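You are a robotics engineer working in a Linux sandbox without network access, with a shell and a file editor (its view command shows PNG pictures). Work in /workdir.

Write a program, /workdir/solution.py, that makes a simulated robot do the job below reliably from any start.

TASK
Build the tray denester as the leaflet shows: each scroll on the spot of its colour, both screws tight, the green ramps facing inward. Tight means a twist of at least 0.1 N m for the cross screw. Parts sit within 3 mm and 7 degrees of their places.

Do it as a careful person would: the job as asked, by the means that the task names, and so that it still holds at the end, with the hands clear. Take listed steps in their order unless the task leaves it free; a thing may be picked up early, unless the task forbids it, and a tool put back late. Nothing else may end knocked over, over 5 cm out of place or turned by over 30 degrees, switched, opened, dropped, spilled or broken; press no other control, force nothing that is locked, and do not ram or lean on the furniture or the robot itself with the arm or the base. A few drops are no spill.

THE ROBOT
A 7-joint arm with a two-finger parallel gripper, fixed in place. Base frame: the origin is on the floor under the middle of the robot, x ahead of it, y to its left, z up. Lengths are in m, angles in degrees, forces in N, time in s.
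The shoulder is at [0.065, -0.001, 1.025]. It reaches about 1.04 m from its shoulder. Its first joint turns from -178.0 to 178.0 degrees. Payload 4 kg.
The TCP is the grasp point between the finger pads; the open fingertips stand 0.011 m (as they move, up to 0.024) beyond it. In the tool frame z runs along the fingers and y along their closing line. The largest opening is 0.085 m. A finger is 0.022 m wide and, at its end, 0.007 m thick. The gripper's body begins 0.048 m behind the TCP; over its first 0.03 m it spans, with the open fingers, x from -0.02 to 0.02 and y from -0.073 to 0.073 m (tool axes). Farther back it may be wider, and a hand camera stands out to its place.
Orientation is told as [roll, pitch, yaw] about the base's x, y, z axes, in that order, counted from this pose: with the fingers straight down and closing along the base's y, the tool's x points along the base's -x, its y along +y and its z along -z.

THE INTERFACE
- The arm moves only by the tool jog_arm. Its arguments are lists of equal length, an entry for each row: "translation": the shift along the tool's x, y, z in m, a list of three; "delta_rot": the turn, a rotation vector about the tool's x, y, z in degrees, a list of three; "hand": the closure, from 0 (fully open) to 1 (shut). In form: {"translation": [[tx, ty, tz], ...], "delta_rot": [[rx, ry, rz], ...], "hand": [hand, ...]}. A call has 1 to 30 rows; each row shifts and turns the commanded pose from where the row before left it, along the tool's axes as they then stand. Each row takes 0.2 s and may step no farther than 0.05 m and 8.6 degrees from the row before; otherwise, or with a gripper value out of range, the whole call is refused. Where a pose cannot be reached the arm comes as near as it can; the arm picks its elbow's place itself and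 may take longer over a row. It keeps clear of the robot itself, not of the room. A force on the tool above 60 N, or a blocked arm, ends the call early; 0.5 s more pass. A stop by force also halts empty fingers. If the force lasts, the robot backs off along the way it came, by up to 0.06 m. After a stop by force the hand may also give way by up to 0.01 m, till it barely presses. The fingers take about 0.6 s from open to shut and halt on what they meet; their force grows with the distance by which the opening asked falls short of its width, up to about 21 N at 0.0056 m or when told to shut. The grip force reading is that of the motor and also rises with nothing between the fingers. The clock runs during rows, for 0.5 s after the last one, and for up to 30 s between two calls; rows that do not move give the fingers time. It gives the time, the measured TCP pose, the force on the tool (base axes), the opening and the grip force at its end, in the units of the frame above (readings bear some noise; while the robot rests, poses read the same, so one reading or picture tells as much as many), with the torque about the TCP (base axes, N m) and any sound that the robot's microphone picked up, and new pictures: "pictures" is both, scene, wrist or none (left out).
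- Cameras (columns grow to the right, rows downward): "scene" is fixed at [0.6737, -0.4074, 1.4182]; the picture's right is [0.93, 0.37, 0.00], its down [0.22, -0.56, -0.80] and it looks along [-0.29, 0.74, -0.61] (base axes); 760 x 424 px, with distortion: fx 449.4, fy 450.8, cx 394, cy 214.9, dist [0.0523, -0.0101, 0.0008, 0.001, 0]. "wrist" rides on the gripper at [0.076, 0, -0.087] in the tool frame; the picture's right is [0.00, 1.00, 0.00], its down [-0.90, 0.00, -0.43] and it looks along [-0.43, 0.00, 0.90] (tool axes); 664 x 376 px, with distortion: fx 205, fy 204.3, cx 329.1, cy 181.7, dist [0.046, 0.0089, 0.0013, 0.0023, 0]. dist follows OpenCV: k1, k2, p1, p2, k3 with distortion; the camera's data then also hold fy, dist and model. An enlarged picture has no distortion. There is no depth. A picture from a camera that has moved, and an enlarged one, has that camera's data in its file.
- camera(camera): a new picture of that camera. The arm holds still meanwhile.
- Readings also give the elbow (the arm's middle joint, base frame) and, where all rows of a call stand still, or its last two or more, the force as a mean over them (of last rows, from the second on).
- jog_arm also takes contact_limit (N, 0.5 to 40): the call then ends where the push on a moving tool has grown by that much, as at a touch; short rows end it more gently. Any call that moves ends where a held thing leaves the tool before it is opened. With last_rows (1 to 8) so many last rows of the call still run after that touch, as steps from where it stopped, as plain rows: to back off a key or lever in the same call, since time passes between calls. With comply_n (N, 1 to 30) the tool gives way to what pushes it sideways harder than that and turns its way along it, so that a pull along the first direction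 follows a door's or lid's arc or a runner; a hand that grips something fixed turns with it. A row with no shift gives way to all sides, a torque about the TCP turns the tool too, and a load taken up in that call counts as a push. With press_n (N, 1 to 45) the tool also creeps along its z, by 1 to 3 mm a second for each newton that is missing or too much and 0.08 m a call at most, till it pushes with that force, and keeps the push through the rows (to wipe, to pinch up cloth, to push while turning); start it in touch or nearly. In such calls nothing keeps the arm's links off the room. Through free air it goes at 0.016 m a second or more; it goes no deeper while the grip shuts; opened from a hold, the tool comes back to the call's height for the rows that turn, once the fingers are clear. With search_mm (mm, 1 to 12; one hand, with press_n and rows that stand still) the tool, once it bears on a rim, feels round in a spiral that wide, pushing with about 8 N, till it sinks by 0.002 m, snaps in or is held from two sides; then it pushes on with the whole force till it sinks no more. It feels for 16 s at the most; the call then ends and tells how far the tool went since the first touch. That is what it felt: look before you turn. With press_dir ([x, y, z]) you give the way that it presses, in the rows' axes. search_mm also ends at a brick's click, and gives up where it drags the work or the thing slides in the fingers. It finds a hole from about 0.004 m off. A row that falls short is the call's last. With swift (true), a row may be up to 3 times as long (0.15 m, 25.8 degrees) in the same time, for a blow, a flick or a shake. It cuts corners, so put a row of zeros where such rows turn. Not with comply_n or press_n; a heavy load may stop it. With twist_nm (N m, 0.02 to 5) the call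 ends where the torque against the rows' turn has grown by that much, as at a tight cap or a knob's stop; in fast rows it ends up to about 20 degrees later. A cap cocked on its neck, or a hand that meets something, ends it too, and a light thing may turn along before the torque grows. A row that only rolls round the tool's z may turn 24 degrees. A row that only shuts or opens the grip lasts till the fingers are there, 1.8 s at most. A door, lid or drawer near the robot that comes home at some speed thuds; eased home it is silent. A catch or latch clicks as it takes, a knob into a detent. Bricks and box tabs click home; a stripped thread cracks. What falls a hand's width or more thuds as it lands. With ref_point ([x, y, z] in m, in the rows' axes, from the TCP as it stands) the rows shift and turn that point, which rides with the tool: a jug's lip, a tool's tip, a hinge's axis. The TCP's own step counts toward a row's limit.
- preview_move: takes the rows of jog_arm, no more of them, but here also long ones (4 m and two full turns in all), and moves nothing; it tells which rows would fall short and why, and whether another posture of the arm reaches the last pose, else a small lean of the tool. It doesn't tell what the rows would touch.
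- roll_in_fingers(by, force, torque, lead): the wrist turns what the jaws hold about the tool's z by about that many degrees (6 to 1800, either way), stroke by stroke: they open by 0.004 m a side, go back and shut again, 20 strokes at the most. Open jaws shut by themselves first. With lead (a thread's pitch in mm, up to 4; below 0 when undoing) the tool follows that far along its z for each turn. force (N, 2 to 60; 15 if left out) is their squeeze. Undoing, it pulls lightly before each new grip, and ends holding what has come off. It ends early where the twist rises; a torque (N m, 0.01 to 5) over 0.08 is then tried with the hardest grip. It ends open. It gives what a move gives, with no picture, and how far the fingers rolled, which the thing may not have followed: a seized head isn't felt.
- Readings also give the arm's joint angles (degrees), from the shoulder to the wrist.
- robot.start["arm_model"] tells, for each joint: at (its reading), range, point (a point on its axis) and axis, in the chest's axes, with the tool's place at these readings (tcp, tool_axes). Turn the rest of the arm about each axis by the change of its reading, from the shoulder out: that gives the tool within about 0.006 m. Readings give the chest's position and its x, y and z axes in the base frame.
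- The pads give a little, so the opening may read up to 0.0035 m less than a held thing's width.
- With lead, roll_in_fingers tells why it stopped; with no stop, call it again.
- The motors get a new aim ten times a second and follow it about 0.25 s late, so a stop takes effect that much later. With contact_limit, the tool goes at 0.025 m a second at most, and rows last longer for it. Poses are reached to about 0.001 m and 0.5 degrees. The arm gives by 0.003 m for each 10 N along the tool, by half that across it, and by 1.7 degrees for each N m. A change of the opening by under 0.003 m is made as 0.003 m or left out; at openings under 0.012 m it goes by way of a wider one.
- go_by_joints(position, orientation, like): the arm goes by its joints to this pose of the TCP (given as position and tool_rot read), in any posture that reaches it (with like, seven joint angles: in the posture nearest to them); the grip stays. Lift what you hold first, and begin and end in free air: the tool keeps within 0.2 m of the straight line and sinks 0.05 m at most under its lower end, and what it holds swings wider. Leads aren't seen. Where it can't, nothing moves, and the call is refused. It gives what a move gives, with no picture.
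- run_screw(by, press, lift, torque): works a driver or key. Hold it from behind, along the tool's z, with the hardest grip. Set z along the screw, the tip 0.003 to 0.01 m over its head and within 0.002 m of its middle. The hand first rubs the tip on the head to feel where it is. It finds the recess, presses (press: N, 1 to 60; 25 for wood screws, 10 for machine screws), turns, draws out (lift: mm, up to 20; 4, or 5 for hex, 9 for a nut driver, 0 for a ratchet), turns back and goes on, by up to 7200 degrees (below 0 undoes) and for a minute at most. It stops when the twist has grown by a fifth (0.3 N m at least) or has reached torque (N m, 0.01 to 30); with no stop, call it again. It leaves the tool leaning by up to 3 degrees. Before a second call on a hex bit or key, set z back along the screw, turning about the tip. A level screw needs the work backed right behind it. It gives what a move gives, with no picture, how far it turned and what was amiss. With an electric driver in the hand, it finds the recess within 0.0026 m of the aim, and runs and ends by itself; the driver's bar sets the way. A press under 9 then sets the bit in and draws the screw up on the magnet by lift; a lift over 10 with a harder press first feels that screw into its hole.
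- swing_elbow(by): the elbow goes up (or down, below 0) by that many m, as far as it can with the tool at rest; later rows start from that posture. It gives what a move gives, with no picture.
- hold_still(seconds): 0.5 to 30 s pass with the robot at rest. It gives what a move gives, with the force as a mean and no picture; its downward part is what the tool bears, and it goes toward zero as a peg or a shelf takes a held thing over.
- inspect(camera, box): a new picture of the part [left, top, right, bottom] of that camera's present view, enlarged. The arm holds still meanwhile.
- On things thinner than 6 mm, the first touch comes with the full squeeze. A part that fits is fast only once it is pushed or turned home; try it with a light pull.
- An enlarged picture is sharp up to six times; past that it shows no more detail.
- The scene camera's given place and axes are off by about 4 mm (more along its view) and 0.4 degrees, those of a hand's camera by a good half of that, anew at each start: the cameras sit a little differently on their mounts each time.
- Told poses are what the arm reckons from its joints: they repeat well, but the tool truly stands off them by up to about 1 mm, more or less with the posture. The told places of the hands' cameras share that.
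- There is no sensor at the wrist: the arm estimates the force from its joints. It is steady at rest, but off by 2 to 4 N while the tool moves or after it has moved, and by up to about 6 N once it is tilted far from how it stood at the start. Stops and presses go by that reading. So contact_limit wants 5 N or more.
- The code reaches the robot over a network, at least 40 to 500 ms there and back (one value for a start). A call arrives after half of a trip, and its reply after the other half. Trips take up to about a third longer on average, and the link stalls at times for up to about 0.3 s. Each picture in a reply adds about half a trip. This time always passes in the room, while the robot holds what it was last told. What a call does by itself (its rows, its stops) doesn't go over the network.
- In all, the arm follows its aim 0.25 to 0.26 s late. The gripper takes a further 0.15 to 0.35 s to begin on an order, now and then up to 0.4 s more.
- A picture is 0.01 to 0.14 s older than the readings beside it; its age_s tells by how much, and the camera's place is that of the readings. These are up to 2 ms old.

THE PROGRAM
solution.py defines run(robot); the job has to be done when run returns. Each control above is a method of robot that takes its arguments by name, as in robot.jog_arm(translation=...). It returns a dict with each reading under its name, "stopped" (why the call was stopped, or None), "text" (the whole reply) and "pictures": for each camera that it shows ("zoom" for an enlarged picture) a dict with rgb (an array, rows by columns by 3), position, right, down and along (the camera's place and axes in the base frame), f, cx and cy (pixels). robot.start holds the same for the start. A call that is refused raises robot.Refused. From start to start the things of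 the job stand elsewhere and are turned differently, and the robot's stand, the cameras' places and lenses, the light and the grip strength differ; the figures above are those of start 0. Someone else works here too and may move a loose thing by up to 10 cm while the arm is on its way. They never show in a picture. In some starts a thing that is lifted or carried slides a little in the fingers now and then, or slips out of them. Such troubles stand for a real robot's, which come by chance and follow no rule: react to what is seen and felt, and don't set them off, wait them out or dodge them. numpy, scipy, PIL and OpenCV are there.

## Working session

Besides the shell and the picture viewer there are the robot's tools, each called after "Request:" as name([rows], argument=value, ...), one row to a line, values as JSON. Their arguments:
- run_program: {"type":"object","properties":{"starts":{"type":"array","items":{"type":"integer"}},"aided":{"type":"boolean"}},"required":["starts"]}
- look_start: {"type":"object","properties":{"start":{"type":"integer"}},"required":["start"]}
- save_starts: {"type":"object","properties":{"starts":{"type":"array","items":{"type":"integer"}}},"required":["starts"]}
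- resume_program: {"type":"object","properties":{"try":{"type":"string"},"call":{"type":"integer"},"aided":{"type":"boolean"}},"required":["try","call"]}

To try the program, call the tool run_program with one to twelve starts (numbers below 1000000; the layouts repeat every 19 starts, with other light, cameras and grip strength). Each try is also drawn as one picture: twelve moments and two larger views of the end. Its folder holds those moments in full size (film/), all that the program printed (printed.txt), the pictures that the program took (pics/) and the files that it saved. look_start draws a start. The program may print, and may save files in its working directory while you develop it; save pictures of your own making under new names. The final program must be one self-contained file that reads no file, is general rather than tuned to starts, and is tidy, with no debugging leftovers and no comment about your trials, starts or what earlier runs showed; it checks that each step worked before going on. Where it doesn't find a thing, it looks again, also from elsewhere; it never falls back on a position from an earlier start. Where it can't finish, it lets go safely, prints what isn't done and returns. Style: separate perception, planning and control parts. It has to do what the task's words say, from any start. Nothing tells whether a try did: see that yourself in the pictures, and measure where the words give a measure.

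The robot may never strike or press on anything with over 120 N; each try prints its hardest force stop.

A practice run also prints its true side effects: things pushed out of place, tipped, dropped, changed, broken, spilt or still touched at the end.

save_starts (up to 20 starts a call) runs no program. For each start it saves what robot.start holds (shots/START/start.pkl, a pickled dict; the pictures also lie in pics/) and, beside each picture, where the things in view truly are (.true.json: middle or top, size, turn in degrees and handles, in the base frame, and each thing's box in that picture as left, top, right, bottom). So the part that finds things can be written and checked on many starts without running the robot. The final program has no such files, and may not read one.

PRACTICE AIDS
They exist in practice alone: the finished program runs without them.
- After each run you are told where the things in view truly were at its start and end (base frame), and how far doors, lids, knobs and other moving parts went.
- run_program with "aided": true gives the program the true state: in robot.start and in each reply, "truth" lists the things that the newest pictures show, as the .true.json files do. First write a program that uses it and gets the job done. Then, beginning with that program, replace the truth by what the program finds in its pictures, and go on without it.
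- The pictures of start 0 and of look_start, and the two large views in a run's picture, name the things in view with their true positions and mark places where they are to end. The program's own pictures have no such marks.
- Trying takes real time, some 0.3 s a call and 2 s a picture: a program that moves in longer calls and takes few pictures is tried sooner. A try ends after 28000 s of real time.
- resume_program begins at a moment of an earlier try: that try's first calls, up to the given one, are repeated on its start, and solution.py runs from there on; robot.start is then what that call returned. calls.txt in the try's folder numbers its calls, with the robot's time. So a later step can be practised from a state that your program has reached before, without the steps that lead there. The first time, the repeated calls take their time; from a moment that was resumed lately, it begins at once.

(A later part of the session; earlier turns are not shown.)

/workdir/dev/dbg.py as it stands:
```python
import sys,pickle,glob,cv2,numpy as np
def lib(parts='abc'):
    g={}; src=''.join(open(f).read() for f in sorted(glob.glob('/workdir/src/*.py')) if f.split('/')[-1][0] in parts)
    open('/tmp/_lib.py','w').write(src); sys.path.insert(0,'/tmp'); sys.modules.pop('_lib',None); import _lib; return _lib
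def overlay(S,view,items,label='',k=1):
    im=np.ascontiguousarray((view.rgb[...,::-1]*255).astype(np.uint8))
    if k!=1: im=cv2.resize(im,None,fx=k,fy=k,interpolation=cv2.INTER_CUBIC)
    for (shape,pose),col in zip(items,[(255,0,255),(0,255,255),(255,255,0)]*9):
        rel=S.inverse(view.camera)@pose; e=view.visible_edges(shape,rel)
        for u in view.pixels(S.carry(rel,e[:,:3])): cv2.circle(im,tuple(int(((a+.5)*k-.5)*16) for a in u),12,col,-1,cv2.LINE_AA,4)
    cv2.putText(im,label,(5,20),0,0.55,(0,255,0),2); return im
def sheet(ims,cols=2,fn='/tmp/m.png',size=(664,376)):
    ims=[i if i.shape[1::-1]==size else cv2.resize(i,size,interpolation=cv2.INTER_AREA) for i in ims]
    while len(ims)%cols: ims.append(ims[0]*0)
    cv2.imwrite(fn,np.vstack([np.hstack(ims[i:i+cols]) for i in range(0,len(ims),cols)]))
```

View /workdir/runs/029_start2/film.png

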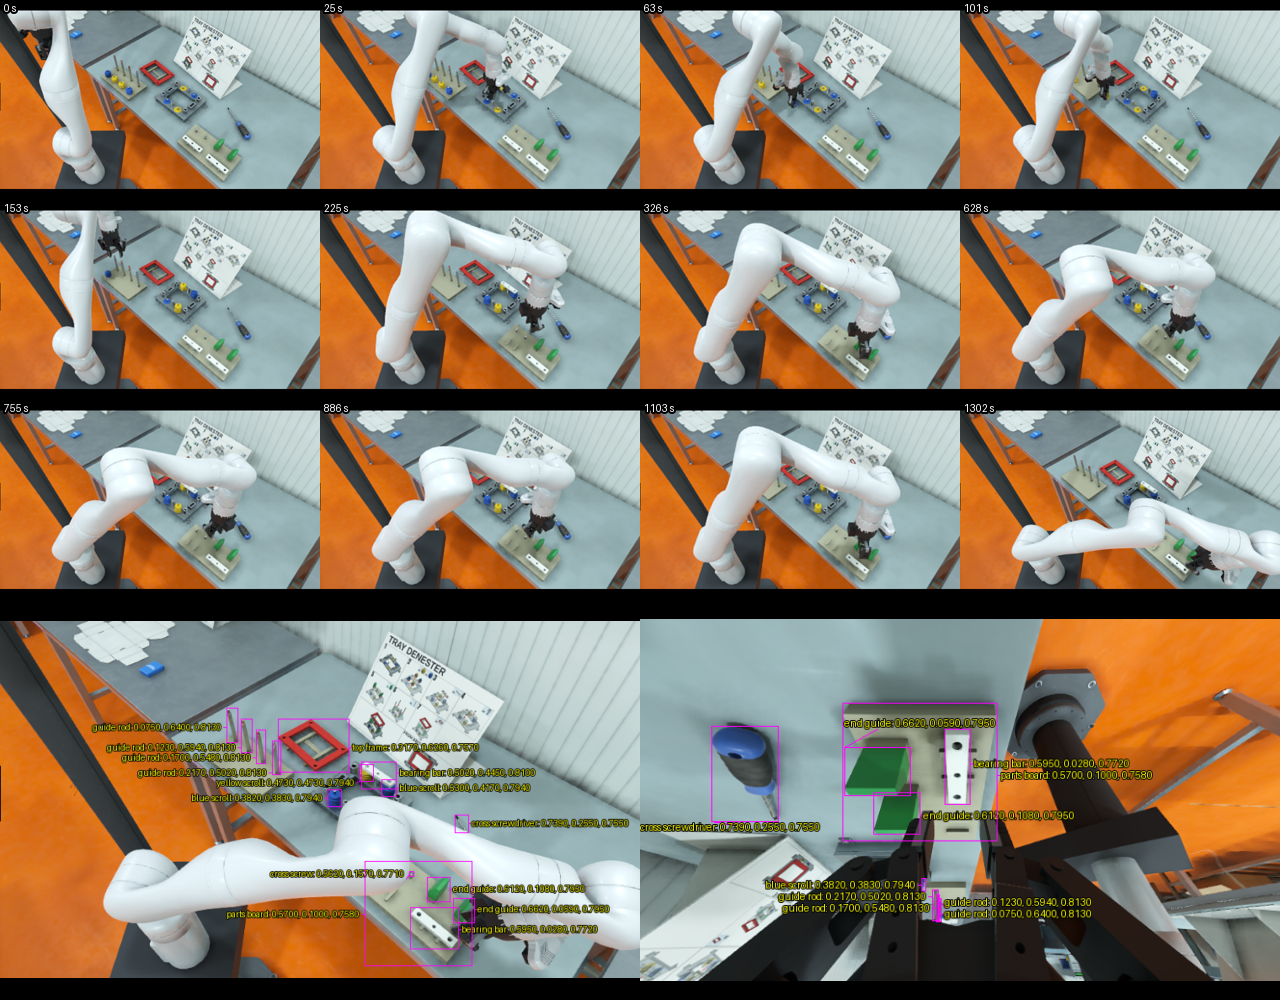

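```bash
cd /workdir; awk 'NR>=128 && NR<=149' runs/029_start2/log.txt | cut -c1-200; echo ...;  awk 'NR>=305' runs/029_start2/log.txt | cut -c1-200; cat dev/layouts.py dev/plan_test.py
```

```text
   fit sight BOARD pic 33 sup 0.95 d [-1.8, -2.3, -0.0, 0.0, -0.0, 0.0] at [569.4, 101.4, 739.9]
127 t225  open_to<retrieve [545.7, 97.0, 981.4] [0.1, 0.1, -168.5] w35.1 F [0.0, 1.7, 1.1] j [6, 81, -3, 70, 3]   
128 t229  go<travel [633.2, -8.6, 830.7] [0.2, -26.9, 135.8] w35.1 F [-1.8, 0.0, 1.0] j [14, 42, -26, 97, -28]   
129 t230  go<move [633.3, -8.6, 822.8] [0.2, -26.8, 135.8] w35.1 F [-2.5, -0.5, 1.8] j [14, 42, -26, 96, -28]   
130 t231  go<move [633.4, -9.0, 823.2] [-0.2, -27.1, 135.6] w35.1 F [-2.2, -0.2, 1.7] j [14, 43, -26, 96, -28]   
131 t231  go<move [632.5, -8.8, 823.2] [-0.1, -27.0, 135.6] w35.1 F [-2.4, -0.3, 1.7] j [14, 43, -26, 95, -28]   
132 t234  feel<grasp [632.5, -8.7, 786.4] [-0.1, -27.1, 135.6] w35.1 F [-1.8, -0.3, 1.7] j [13, 44, -26, 92, -27]   
133 t235  open_to<close_on [632.9, -8.8, 787.0] [-0.1, -27.1, 135.6] w22.1 F [-1.3, -0.4, 1.0] j [13, 44, -26, 92, -27]   
134 t237  go<move [633.3, -9.1, 804.9] [-0.1, -27.0, 135.6] w22.1 F [-1.7, 0.0, -0.2] j [13, 43, -26, 94, -27]   
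135 t239  go<travel [633.6, -8.9, 821.6] [-0.1, -27.1, 135.6] w22.1 F [-0.6, -0.8, 0.1] j [13, 42, -26, 96, -28]   
136 t242  feel<set_down [633.4, -8.6, 786.8] [-0.1, -27.1, 135.6] w22.1 F [-2.2, -1.1, 2.0] j [13, 44, -26, 92, -27] STOP stopped in row 14: the force on the tool changed by as much as was asked; the 
137 t243  open_to<release [633.4, -8.5, 786.8] [-0.1, -27.1, 135.6] w31.7 F [-2.0, -0.9, 1.4] j [13, 44, -26, 92, -27]   
138 t245  go<move [633.4, -8.6, 842.9] [-0.1, -27.0, 135.6] w31.7 F [-1.8, 0.3, 0.2] j [13, 41, -25, 98, -29]   
139 t246  open_to<search [633.3, -8.6, 842.5] [-0.1, -27.1, 135.6] w85.3 F [-1.7, 0.2, 0.2] j [13, 41, -25, 98, -29]   
140 t251  go<travel [376.8, 256.3, 965.0] [-12.1, -6.1, -159.7] w85.3 F [-0.3, 0.2, 0.4] j [-5, 98, -12, 65, -5]   
141 t256  go<travel [117.2, 520.9, 983.7] [0.1, 0.3, -96.2] w85.3 F [0.1, 0.9, -0.1] j [-20, 74, 11, 74, -8]   
   fit sight BOARD pic 34 sup 0.96 d [-0.3, 0.4, -0.0, 0.0, 0.0, 0.0] at [120.7, 547.0, 739.9]
   fit sight BOARD pic 34 sup 0.40 d [4.9, 9.0, -0.0, 0.0, -0.0, 8.0] at [199.7, 470.1, 739.9]
   fit sight BOARD pic 34 sup 0.09 d [-6.0, -11.7, -0.0, -0.0, -0.0, 0.2] at [21.8, 560.3, 739.9]
143 t262  go<travel [545.3, 96.5, 982.5] [-0.2, -0.1, -168.6] w85.3 F [-0.1, 1.0, 0.9] j [5, 81, -2, 70, 2]   
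   fit sight BOARD pic 35 sup 0.91 d [-1.6, -2.2, -0.0, 0.0, -0.0, 0.0] at [569.6, 101.4, 739.9]
146 t269  go<travel [317.7, 601.6, 983.1] [0.0, 0.0, -113.4] w85.3 F [0.5, -0.4, 0.8] j [-9, 31, 7, 94, -2]   
...
   fit sight BOARD pic 87 sup 0.90 d [-0.9, -2.1, -0.0, 0.0, -0.0, 0.1] at [570.2, 101.0, 739.9]
325 t1059  go<travel [572.2, -27.0, 954.2] [0.1, 0.1, 68.3] w85.3 F [-0.1, 0.8, 0.2] j [21, 80, -12, 69, -98]   
327 t1064  go<travel [653.9, 31.7, 954.1] [0.1, 0.0, -177.2] w85.3 F [0.6, 0.7, -0.5] j [-5, 59, 3, 77, -2]   
329 t1069  go<travel [566.4, 81.5, 954.3] [-0.1, -0.3, -62.1] w85.3 F [0.8, -0.5, -0.5] j [-33, 79, 20, 70, 92]   
331 t1103  go<travel [569.3, 25.1, 954.6] [0.0, 0.1, 179.3] w85.3 F [-0.3, 1.0, -0.4] j [-3, 81, 2, 67, -5]   
332 t1107  go<travel [572.4, -27.4, 953.7] [-0.2, 0.0, 68.0] w85.3 F [-0.6, 0.3, -0.6] j [22, 81, -12, 68, -98]   
334 t1112  go<travel [654.3, 30.9, 954.8] [0.3, 0.0, -177.2] w85.3 F [-0.5, -0.1, 0.0] j [-4, 59, 3, 77, -2]   
336 t1117  go<travel [566.3, 80.4, 953.9] [0.0, -0.4, -61.8] w85.3 F [0.0, 0.6, 0.1] j [-33, 79, 20, 70, 93]   
338 t1147  open_to<retrieve [566.3, 80.5, 953.8] [0.0, -0.4, -61.8] w35.6 F [-0.1, 0.6, 0.3] j [-33, 79, 20, 70, 93]   
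339 t1153  go<travel [632.9, -10.2, 831.2] [0.2, -27.0, 135.6] w35.6 F [-1.7, -0.1, -0.3] j [0, 42, -15, 95, -33]   
340 t1154  go<move [633.2, -9.1, 823.7] [0.2, -26.9, 135.6] w35.6 F [-1.5, -0.4, 0.8] j [0, 42, -15, 94, -33]   
341 t1157  feel<grasp [633.2, -9.4, 786.2] [0.2, -27.0, 135.6] w35.6 F [-1.7, 0.0, 1.5] j [0, 43, -15, 90, -32]   
342 t1159  open_to<close_on [633.4, -9.2, 786.6] [0.1, -26.9, 135.7] w22.1 F [-1.7, 0.1, 2.2] j [0, 43, -15, 90, -32]   
343 t1160  go<move [633.2, -9.4, 804.4] [0.1, -26.9, 135.6] w22.1 F [-2.2, -0.4, -1.3] j [0, 43, -15, 92, -32]   
>> The bearing bar: it can't go back to its holder as it is held.
   Tz -0.25
345 t1163  go<move [633.5, -9.3, 844.5] [0.1, -26.9, 135.7] w22.1 F [-0.9, -1.3, -0.8] j [0, 41, -15, 96, -33]   
>> The bearing bar: it can't go back to its holder as it is held.
   Tz -0.29
347 t1169  feel<recover [633.3, -9.8, 786.6] [0.1, -26.9, 135.7] w22.1 F [-1.5, -0.5, 1.9] j [0, 43, -15, 90, -32] STOP stopped in row 21: the force on the tool changed by as much as was asked; the co
348 t1170  open_to<recover [633.3, -9.8, 786.6] [0.1, -26.9, 135.7] w35.1 F [-1.8, -0.4, 1.6] j [0, 43, -15, 90, -32]   
349 t1172  go<move [633.7, -9.8, 826.9] [0.1, -26.8, 135.7] w35.1 F [-1.6, 1.0, 0.3] j [0, 42, -15, 94, -33]   
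350 t1174  open_to<search [633.6, -9.8, 826.6] [0.1, -26.9, 135.7] w85.3 F [-1.7, 0.8, 0.1] j [0, 42, -15, 94, -33]   
351 t1178  go<travel [375.8, 255.4, 965.3] [-12.2, -5.8, -159.8] w85.3 F [-1.0, 0.7, 0.1] j [-18, 98, -7, 64, -10]   
352 t1182  go<travel [119.2, 521.7, 983.4] [0.1, 0.1, -96.4] w85.3 F [0.3, -0.3, -0.7] j [-31, 73, 18, 75, -13]   
   fit sight BOARD pic 94 sup 0.95 d [-0.0, 0.4, -0.0, 0.0, 0.0, -0.0] at [120.9, 546.9, 739.9]
   fit sight BOARD pic 94 sup 0.34 d [-1.8, 8.1, -0.0, 0.0, -0.0, 8.0] at [194.9, 474.9, 739.9]
   fit sight BOARD pic 94 sup 0.10 d [-5.6, -13.0, -0.0, -0.0, 0.0, -0.3] at [22.8, 559.4, 739.9]
354 t1188  go<travel [544.8, 95.9, 982.4] [-0.2, 0.0, -168.5] w85.3 F [-0.3, 0.2, -0.1] j [-6, 81, 3, 70, -2]   
   fit sight BOARD pic 95 sup 0.95 d [-2.3, -2.2, -0.0, 0.0, -0.0, 0.3] at [569.0, 101.9, 739.9]
356 t1194  go<travel [572.4, -28.4, 953.1] [-0.1, -0.2, 68.1] w85.3 F [0.8, -0.3, 0.5] j [22, 81, -12, 68, -98]   
358 t1198  go<travel [654.1, 30.3, 953.7] [-0.4, 0.0, -177.2] w85.3 F [-1.2, 0.3, -0.8] j [-5, 59, 3, 77, -1]   
360 t1203  go<travel [566.9, 80.0, 954.0] [-0.2, 0.1, -62.1] w85.3 F [-0.4, 0.4, -0.5] j [-33, 79, 20, 70, 93]   
362 t1238  go<travel [569.7, 24.2, 953.8] [0.0, -0.1, 179.2] w85.3 F [-0.6, 1.6, 0.0] j [-3, 80, 2, 67, -5]   
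363 t1242  go<travel [572.4, -28.5, 953.5] [-0.1, -0.2, 67.9] w85.3 F [-1.0, 1.5, -0.2] j [22, 81, -13, 68, -98]   
365 t1247  go<travel [654.2, 29.8, 953.4] [0.0, -0.1, -177.0] w85.3 F [-0.7, 0.6, -0.6] j [-4, 59, 3, 77, -1]   
367 t1252  go<travel [566.8, 80.1, 954.3] [0.2, -0.1, -62.0] w85.3 F [-0.6, -0.4, 0.7] j [-33, 79, 20, 70, 93]   
369 t1278  open_to<retrieve [566.8, 80.1, 954.1] [0.2, -0.1, -62.0] w35.6 F [-0.3, -0.3, 0.6] j [-33, 79, 20, 70, 93]   
370 t1285  go<travel [633.4, -9.9, 831.8] [-0.1, -27.0, 136.3] w35.6 F [-2.0, 0.1, 0.0] j [0, 41, -15, 95, -32]   
371 t1285  go<move [633.4, -9.9, 823.0] [-0.1, -27.0, 136.3] w35.6 F [-3.0, -0.8, 0.9] j [0, 42, -15, 94, -32]   
372 t1288  feel<grasp [632.5, -8.9, 786.9] [-0.1, -27.0, 136.3] w35.6 F [-1.5, -0.8, -0.1] j [0, 43, -15, 90, -31]   
373 t1290  open_to<close_on [632.6, -8.8, 787.0] [-0.1, -27.0, 136.3] w22.1 F [-1.7, -0.5, 0.2] j [0, 43, -15, 90, -31]   
374 t1291  go<move [632.9, -9.1, 805.2] [-0.1, -27.0, 136.3] w22.1 F [-1.9, -0.4, -1.9] j [0, 43, -15, 92, -32]   
375 t1293  go<travel [631.6, -7.8, 823.6] [-0.1, -26.1, 135.8] w22.1 F [-1.5, -1.1, -0.3] j [0, 44, -15, 92, -32]   
376 t1297  feel<set_down [632.0, -7.6, 787.2] [-0.2, -26.2, 135.8] w22.1 F [-1.7, -0.2, 0.6] j [0, 46, -15, 88, -31] STOP stopped in row 14: the force on the tool changed by as much as was asked; the 
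377 t1298  open_to<release [631.9, -7.6, 787.1] [-0.1, -26.2, 135.8] w31.7 F [-1.7, -0.1, 0.2] j [0, 46, -15, 88, -31]   
378 t1300  go<move [631.5, -7.6, 841.8] [-0.2, -26.1, 135.8] w31.7 F [-2.2, 0.4, -0.7] j [0, 43, -15, 94, -33]   
   Tz -0.11
380 t1302  go<move [631.3, -7.4, 881.4] [-0.2, -26.1, 135.8] w31.7 F [-2.6, 0.2, -0.3] j [0, 41, -15, 99, -34]   
>> Not finished: the bearing bar gave too much trouble. Not in place: bearing bar, cross screw, cross screw, end guide, end guide, guide rod, guide rod, guide rod, guide rod, top frame. Screws not tig
base [455.298, 400.325, 769.9, 0.0, 0.001, -45.006] mount [75.418, 0.329, -90.056, -20.022, -20.106, 88.355]
import sys,json,pickle,os,glob; sys.path.insert(0,'/workdir/dev')
from dbg import lib
S=lib('abcd')
from _lib import *
def make():
    out={}
    for s in range(19):
        st=pickle.load(open(f'/workdir/shots/{s}/start.pkl','rb')); v=View(st['pictures']['scene'])
        T=[t for f in glob.glob(f'/workdir/shots/{s}/pics/*.true.json') for t in json.load(open(f))['things']]
        b=spot(v,BASE_PATTERN,at(60,0,740),900,range(0,180,2),4)[0][0]
        if b[:3,1]@(b[:3,3]-SHOULDER)<0: b=b@at(yaw=180)
        b=at(*b[:2,3],770,round(yaw_of(b)/45)*45)
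        def P(t): 
            y=t['yaw']; y=yaw_of(b)+(y-yaw_of(b)+90)%180-90
            return at(t['centre'][0]*1000,t['centre'][1]*1000,740,y)
        H={}
        for t in T:
            if t['name']=='parts board': H['L' if t['size'][2]<0.03 else 'R']=P(t)
            if t['name']=='top frame': H['F']=P(t)
            if 'driver' in t['name']: H['D']=P(t)
        for key,name,y in(('R','bearing bar',35),('R','end guide',-35),('L','guide rod',-35),('L','scroll',35)):
            c={tuple(t['centre']):t for t in T if name in t['name']}
            if key not in H and len(c)==(2 if key=='R' else 4):
                p=P(list(c.values())[0]); p[:2,3]=np.mean(list(c),0)[:2]*1000; H[key]=p@at(x=-60*(name=='end guide'),y=y)
        print(s,untwist(b).round()[[0,1,5]],{k:untwist(inverse(b)@p).round()[[0,1,5]].tolist() for k,p in sorted(H.items())})
        for k,d in(('L',at(-300,-48,-30)),('R',at(300,-48,-30)),('F',at(-290,130,-30)),('D',at(350,20,-30,-10))): H.setdefault(k,b@d)
        H['leaf']=find_leaflet([v],raised(b,-30)); print('   leaf',untwist(inverse(b)@H['leaf']).round()[[0,1,5]]); out[s]=(b,H)
    pickle.dump(out,open('/workdir/dev/layouts.pkl','wb'))
def place(s):
    b,H=pickle.load(open('/workdir/dev/layouts.pkl','rb'))[s]; w=Workplace(); w.base=b; w.leaflet=H['leaf']
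    for h,k in zip(w.holders,'LRFD'): h.pose=H[k]
    w.driver.seat=inverse(b)@w.pose_of(w.driver)
    return w
if __name__=='__main__': make()
import sys,time; sys.path.insert(0,'/workdir/dev')
from layouts import *
for s in map(int,sys.argv[1:]):
    w=place(s); out=[]; t=time.time()
    for p in w.parts:
        pl=Planner(w,p); pose=w.pose_of(p); g=pl.upright_grip(p,pose)
        if g is None: out.append(p.kind.name[:5]+' NONE'); p.placed=True; continue
        lack=min(length((pose@h-g.tool)[:3]) for h,_ in p.kind.grips)
        c=pl.burden(g.tool,HOVER,g.opening); p.held=g.held; pl=Planner(w); seat,c2=pl.seating(p,g.held)
        st=within_reach(raised(g.tool,18+p.kind.astray.hole)); goal=raised(seat@inverse(g.held),p.kind.depth+15)
        way=pl.way(st,goal,roll_of(st),p.kind.width,p)
        low=np.array([carry(q@g.held,p.kind.whole.surface)[:,2].min()-740 for q in way])
        out.append('%s l%.0f c%.0f/%.0f z%.0f/%.0f'%(p.kind.name.split()[-1][:3],lack,c,c2,np.median(low),low.max()) if 1 else '')
        p.held=None; p.placed=True
    print(s,'%.0fs'%(time.time()-t),' | '.join(out),flush=True)
```

```bash
cd /workdir; grep -n ">>" runs/029_start11/log.txt | head -5; n=$(grep -n "slipped" runs/029_start11/log.txt | head -1 | cut -d: -f1); awk -v n=$n 'NR>=n-22 && NR<=n+45' runs/029_start11/log.txt | cut -c1-220; tail -1 runs/029_start11/log.txt; grep -n "DRIVER" runs/029_start11/log.txt | head; cat dev/ov.py
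```

```text
89:>> The blue scroll: it isn't where it was.
366:>> The driver: it has slipped from the fingers.
388:>> The driver: the fingers can't get at it.
407:>> The driver: the fingers can't get at it.
426:>> The driver: the fingers can't get at it.
332 t835  feel<drive [482.1, 354.0, 997.9] [0.2, -0.1, -9.6] w32.0 F [-0.4, -2.5, 2.0] j [0, 66, 0, 78, 130] STOP stopped in row 6: the force on the tool changed by as much as was asked; the commanded pose now lies on th
333 t836  drive<<genexpr> [482.0, 354.3, 997.9] [0.1, -0.1, -10.0] w32.0 F [-0.6, -2.6, 9.3] j [0, 66, 0, 78, 130]   
334 t839  drive<<genexpr> [483.9, 354.5, 995.2] [-0.4, -0.1, -126.1] w32.0 F [-0.7, -0.5, 1.8] j [26, 66, -16, 80, 25] STOP stopped in row 15: the torque grew by the amount asked; the commanded pose is now the measured o
335 t840  drive<<genexpr> [481.6, 355.3, 995.3] [0.3, 0.2, -126.1] w32.0 F [-0.1, -0.8, 6.6] j [27, 67, -15, 79, 24]   
   Tz 0.01
   Tz -0.04
   Tz -0.01
   Tz -0.03
340 t845  drive<<genexpr> [481.2, 355.6, 995.3] [0.5, 0.3, -131.3] w32.0 F [1.6, -1.8, 6.5] j [28, 67, -16, 79, 20]   
   Tz 0.52
   Tz 0.47
   Tz 0.44
   Tz 0.42
345 t850  drive<<genexpr> [481.3, 355.8, 995.3] [0.4, 0.2, -128.3] w32.0 F [1.2, -2.6, 5.0] j [27, 67, -15, 79, 22]   
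346 t852  go<move [481.3, 355.3, 1006.5] [0.3, 0.2, -128.3] w32.0 F [0.8, -0.6, -1.5] j [27, 65, -15, 81, 22]   
347 t854  go<swing [494.0, 430.9, 1004.9] [0.0, -0.3, -44.8] w32.0 F [-0.1, -2.3, 1.4] j [7, 46, -5, 88, 93]   
348 t856  go<move [494.2, 430.6, 949.7] [0.0, -0.3, -44.9] w32.0 F [1.1, -0.5, 1.7] j [8, 54, -6, 79, 93]   
349 t858  go<move [479.5, 445.0, 949.8] [0.0, -0.3, -44.9] w32.0 F [0.8, -2.5, 0.8] j [8, 54, -6, 79, 91]   
350 t864  swing_driver<use_driver [440.7, 483.6, 903.7] [0.0, 74.3, -45.1] w32.0 F [-0.3, -0.6, -0.3] j [-20, 55, -48, 87, 124]   
351 t866  go<move [441.4, 483.2, 966.5] [-1.0, 73.7, -46.0] w32.0 F [0.1, -0.8, -0.3] j [-22, 55, -48, 89, 118]   
352 t871  go<travel [588.8, 316.4, 850.3] [-27.7, -0.3, -129.8] w32.0 F [0.0, -0.9, 0.6] j [11, 42, -32, 91, 38]   
353 t875  go<travel [791.6, 165.8, 815.2] [6.6, 24.1, 136.4] w0.0 F [1.3, -1.4, 2.2] j [46, 20, -20, 81, -61] STOP stopped in row 20: the held thing left the tool; the commanded pose is now the measured one  
>> The driver: it has slipped from the fingers.
   Tz 0.03
355 t878  go<move [791.7, 165.9, 855.1] [6.5, 24.1, 136.4] w0.0 F [0.0, -2.4, -1.1] j [46, 15, -20, 86, -61]   
356 t880  open_to<search [791.6, 165.7, 855.1] [6.6, 24.1, 136.4] w84.8 F [0.1, -2.4, -1.1] j [46, 15, -20, 86, -61]   
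357 t886  go<travel [214.2, 513.7, 982.6] [0.0, 0.0, -107.0] w84.8 F [1.9, -3.0, 2.1] j [16, 72, -9, 75, 6]   
   fit sight BOARD pic 68 sup 0.95 d [2.1, -1.5, -0.0, 0.0, 0.0, -0.0] at [221.4, 537.1, 740.0]
   fit sight BOARD pic 68 sup 0.48 d [-10.3, 2.1, -0.0, 0.0, -0.0, 3.9] at [277.3, 465.4, 740.0]
   fit sight BOARD pic 68 sup 0.52 d [5.7, 2.2, -0.0, 0.0, 0.0, -4.0] at [160.7, 614.9, 740.0]
359 t893  go<travel [659.4, 103.6, 983.0] [0.1, 0.1, -170.2] w84.8 F [0.8, -0.3, 1.7] j [34, 52, -24, 86, 13]   
   fit sight BOARD pic 69 sup 0.98 d [0.6, -4.2, -0.0, 0.0, -0.0, 0.1] at [683.9, 106.6, 740.0]
361 t898  go<travel [740.0, 136.2, 953.9] [0.1, 0.1, 80.9] w84.8 F [1.8, -2.3, 2.9] j [42, 7, -40, 106, -107]   
362 t899 swing_elbow lift_elbow<travel<stand_back [740.0, 136.3, 954.4] [0.1, 0.0, 80.9] w84.8 F [1.9, -2.2, 2.8] j [42, 7, -40, 106, -107]   
364 t904  go<travel [727.7, 188.0, 954.4] [0.3, 0.0, -164.3] w84.8 F [-0.2, -0.5, 2.5] j [35, 8, -33, 105, 2]   
365 t905 swing_elbow lift_elbow<travel<stand_back [727.6, 188.1, 954.5] [0.3, 0.0, -164.3] w84.8 F [-0.3, -0.5, 2.6] j [35, 8, -33, 105, 2]   
367 t910  go<travel [710.5, 239.2, 954.6] [0.3, 0.0, -49.4] w84.8 F [1.8, -0.5, 1.9] j [34, 11, -32, 103, 114]   
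369 t936  go<travel [723.1, 198.0, 954.9] [-0.2, 0.1, -167.0] w84.8 F [1.5, -0.4, 1.6] j [36, 12, -34, 103, 0]   
370 t940  go<travel [734.2, 159.4, 954.2] [-0.1, -0.3, 82.5] w84.8 F [-1.5, -0.5, 0.7] j [44, 12, -42, 104, -105]   
371 t941 swing_elbow lift_elbow<travel<stand_back [734.2, 159.5, 954.3] [-0.1, -0.3, 82.5] w84.8 F [-1.5, -0.5, 0.8] j [44, 12, -42, 104, -105]   
373 t946  go<travel [720.5, 209.0, 954.5] [0.2, -0.1, -162.5] w84.8 F [2.0, -2.0, 0.6] j [36, 8, -34, 105, 2]   
374 t947 swing_elbow lift_elbow<travel<stand_back [720.6, 209.0, 954.6] [0.2, -0.1, -162.5] w84.8 F [2.0, -2.0, 0.7] j [36, 8, -34, 105, 2]   
376 t952  go<travel [703.6, 258.0, 954.2] [0.0, 0.0, -47.4] w84.8 F [1.8, -1.1, 1.6] j [35, 9, -33, 105, 113]   
377 t952 swing_elbow lift_elbow<travel<stand_back [703.6, 258.0, 954.1] [0.0, 0.0, -47.4] w84.8 F [1.9, -1.0, 1.6] j [35, 9, -33, 105, 113]   
>> The driver: the fingers can't get at it.
   Tz -0.07
380 t973  go<move [688.9, 252.5, 994.4] [0.1, 0.0, -47.4] w84.8 F [2.0, -2.4, 0.5] j [34, 10, -32, 107, 114]   
381 t974  open_to<search [688.9, 252.4, 994.3] [0.0, 0.0, -47.4] w84.8 F [2.0, -2.4, 0.2] j [34, 10, -32, 108, 114]   
382 t980  go<travel [213.9, 512.9, 983.4] [0.0, 0.1, -106.5] w84.8 F [3.1, -3.6, 1.9] j [57, 73, -34, 82, 25]   
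383 t982 swing_elbow lift_elbow<travel<stand_back [214.3, 513.1, 983.3] [0.0, 0.1, -106.5] w84.8 F [0.0, -1.7, 1.7] j [25, 72, -14, 76, 11]   
   fit sight BOARD pic 76 sup 0.97 d [2.4, -1.2, -0.0, 0.0, 0.0, -0.0] at [221.8, 537.1, 740.0]
   fit sight BOARD pic 76 sup 0.46 d [-10.9, 2.4, -0.0, 0.0, -0.0, 3.9] at [277.2, 466.1, 740.0]
   fit sight BOARD pic 76 sup 0.52 d [1.0, 2.7, -0.0, 0.0, 0.0, -4.0] at [158.0, 618.8, 740.0]
385 t988  go<travel [658.7, 102.0, 982.9] [-0.1, -0.1, -170.3] w84.8 F [1.0, -1.4, 1.0] j [39, 52, -27, 88, 15]   
386 t990 swing_elbow lift_elbow<travel<stand_back [658.7, 102.0, 982.9] [-0.1, -0.1, -170.3] w84.8 F [0.5, -1.8, 1.0] j [18, 51, -12, 85, 7]   
   fit sight BOARD pic 77 sup 0.99 d [-2.1, -2.2, -0.0, 0.0, -0.0, 0.1] at [683.7, 107.0, 740.0]
388 t995  go<travel [733.6, 160.1, 954.0] [0.1, 0.1, 82.8] w84.8 F [1.1, -0.5, 2.3] j [30, 9, -29, 104, -107]   
390 t1000  go<travel [720.2, 209.3, 954.7] [0.1, -0.1, -162.4] w84.8 F [1.3, -3.2, 0.0] j [23, 9, -22, 104, 2]   
392 t1005  go<travel [703.3, 258.1, 954.3] [0.0, -0.1, -47.3] w84.8 F [2.5, -3.4, 1.5] j [16, 10, -14, 103, 112]   
394 t1030  go<travel [719.1, 207.8, 954.3] [0.0, -0.1, -166.1] w84.8 F [1.5, -1.5, 2.1] j [27, 12, -25, 103, 0]   
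395 t1034  go<travel [734.1, 159.8, 953.9] [0.2, 0.0, 82.6] w84.8 F [1.3, -1.3, 2.4] j [30, 8, -29, 105, -108]   
397 t1040  go<travel [720.6, 209.7, 954.3] [0.2, 0.0, -162.3] w84.8 F [1.2, -1.9, -0.1] j [23, 9, -22, 104, 2]   
399 t1044  go<travel [703.6, 258.2, 954.2] [-0.1, -0.1, -47.4] w84.8 F [0.7, -1.5, 2.5] j [15, 7, -15, 105, 112]   
>> The driver: the fingers can't get at it.
   Tz -0.06
402 t1065  go<move [688.9, 252.3, 994.7] [-0.1, -0.1, -47.4] w84.8 F [2.8, -0.3, 1.4] j [15, 8, -14, 108, 112]   
403 t1066  open_to<search [688.9, 252.3, 994.4] [-0.1, 0.0, -47.4] w84.8 F [2.7, -0.3, 1.4] j [15, 8, -14, 108, 112]   
404 t1071  go<travel [213.7, 512.1, 983.5] [0.0, -0.2, -106.5] w84.8 F [0.8, -1.7, 2.5] j [27, 72, -15, 76, 12]   
base [527.079, 399.546, 770.0, -0.0, -0.0, -44.911] mount [73.838, -1.001, -85.596, -19.952, -19.976, 88.426]
105:   fit sight DRIVER pic 32 sup 0.83 d [2.0, 0.9, -0.0, -0.0, -0.0, -2.5] at [688.6, 271.4, 746.6]
106:   fit sight DRIVER pic 32 sup 0.24 d [14.2, -2.0, -0.0, 0.0, -0.0, -4.0] at [911.3, 30.4, 746.6]
210:   fit sight DRIVER pic 58 sup 0.82 d [1.9, 2.3, -0.0, -0.0, -0.0, -4.0] at [688.6, 271.0, 746.6]
211:   fit sight DRIVER pic 58 sup 0.24 d [14.3, -3.8, -0.0, -0.0, -0.0, -5.7] at [911.0, 29.6, 746.6]
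214:   fit look_at DRIVER pic 59 sup 0.71 d [-0.5, 1.0, -0.3, 0.0, 0.0, 0.0] at [688.1, 270.3, 746.3]
import sys,glob; sys.path.insert(0,'/workdir/dev')
from dbg import *
S=lib("abc")
def load(run): return pickle.load(open(glob.glob(f'/workdir/runs/{run}*')[0]+'/log.pkl','rb'))
def shape(n): return S.SCROLLS[n.lower()].shape if n in('BLUE','YELLOW') else getattr(S,n)
def view(e):
    p=dict(e['pic']); p['rgb']=cv2.imdecode(p['jpg'],1); v=S.View(p)
    if e['fits']: f=e['fits'][0]; v.camera,v.tool,v.opening=f[4],f[5],f[6]
    return v
if __name__=='__main__':
    L=load(sys.argv[1]); ims=[]
    for i in sys.argv[3:]:
        e=L[int(i.rstrip('r'))]; v=view(e); f=max(e['fits'],key=lambda f:f[2]) if e['fits'] and i[-1]!='r' else None
        ims.append(overlay(S,v,[(shape(f[0]),f[1])] if f else [],i+(' %.2f'%f[2] if f else '')))
    c=int(sys.argv[2]); sheet(ims,c,size={1:(664,376),2:(664,376),3:(560,317)}.get(c,(440,249)))
```

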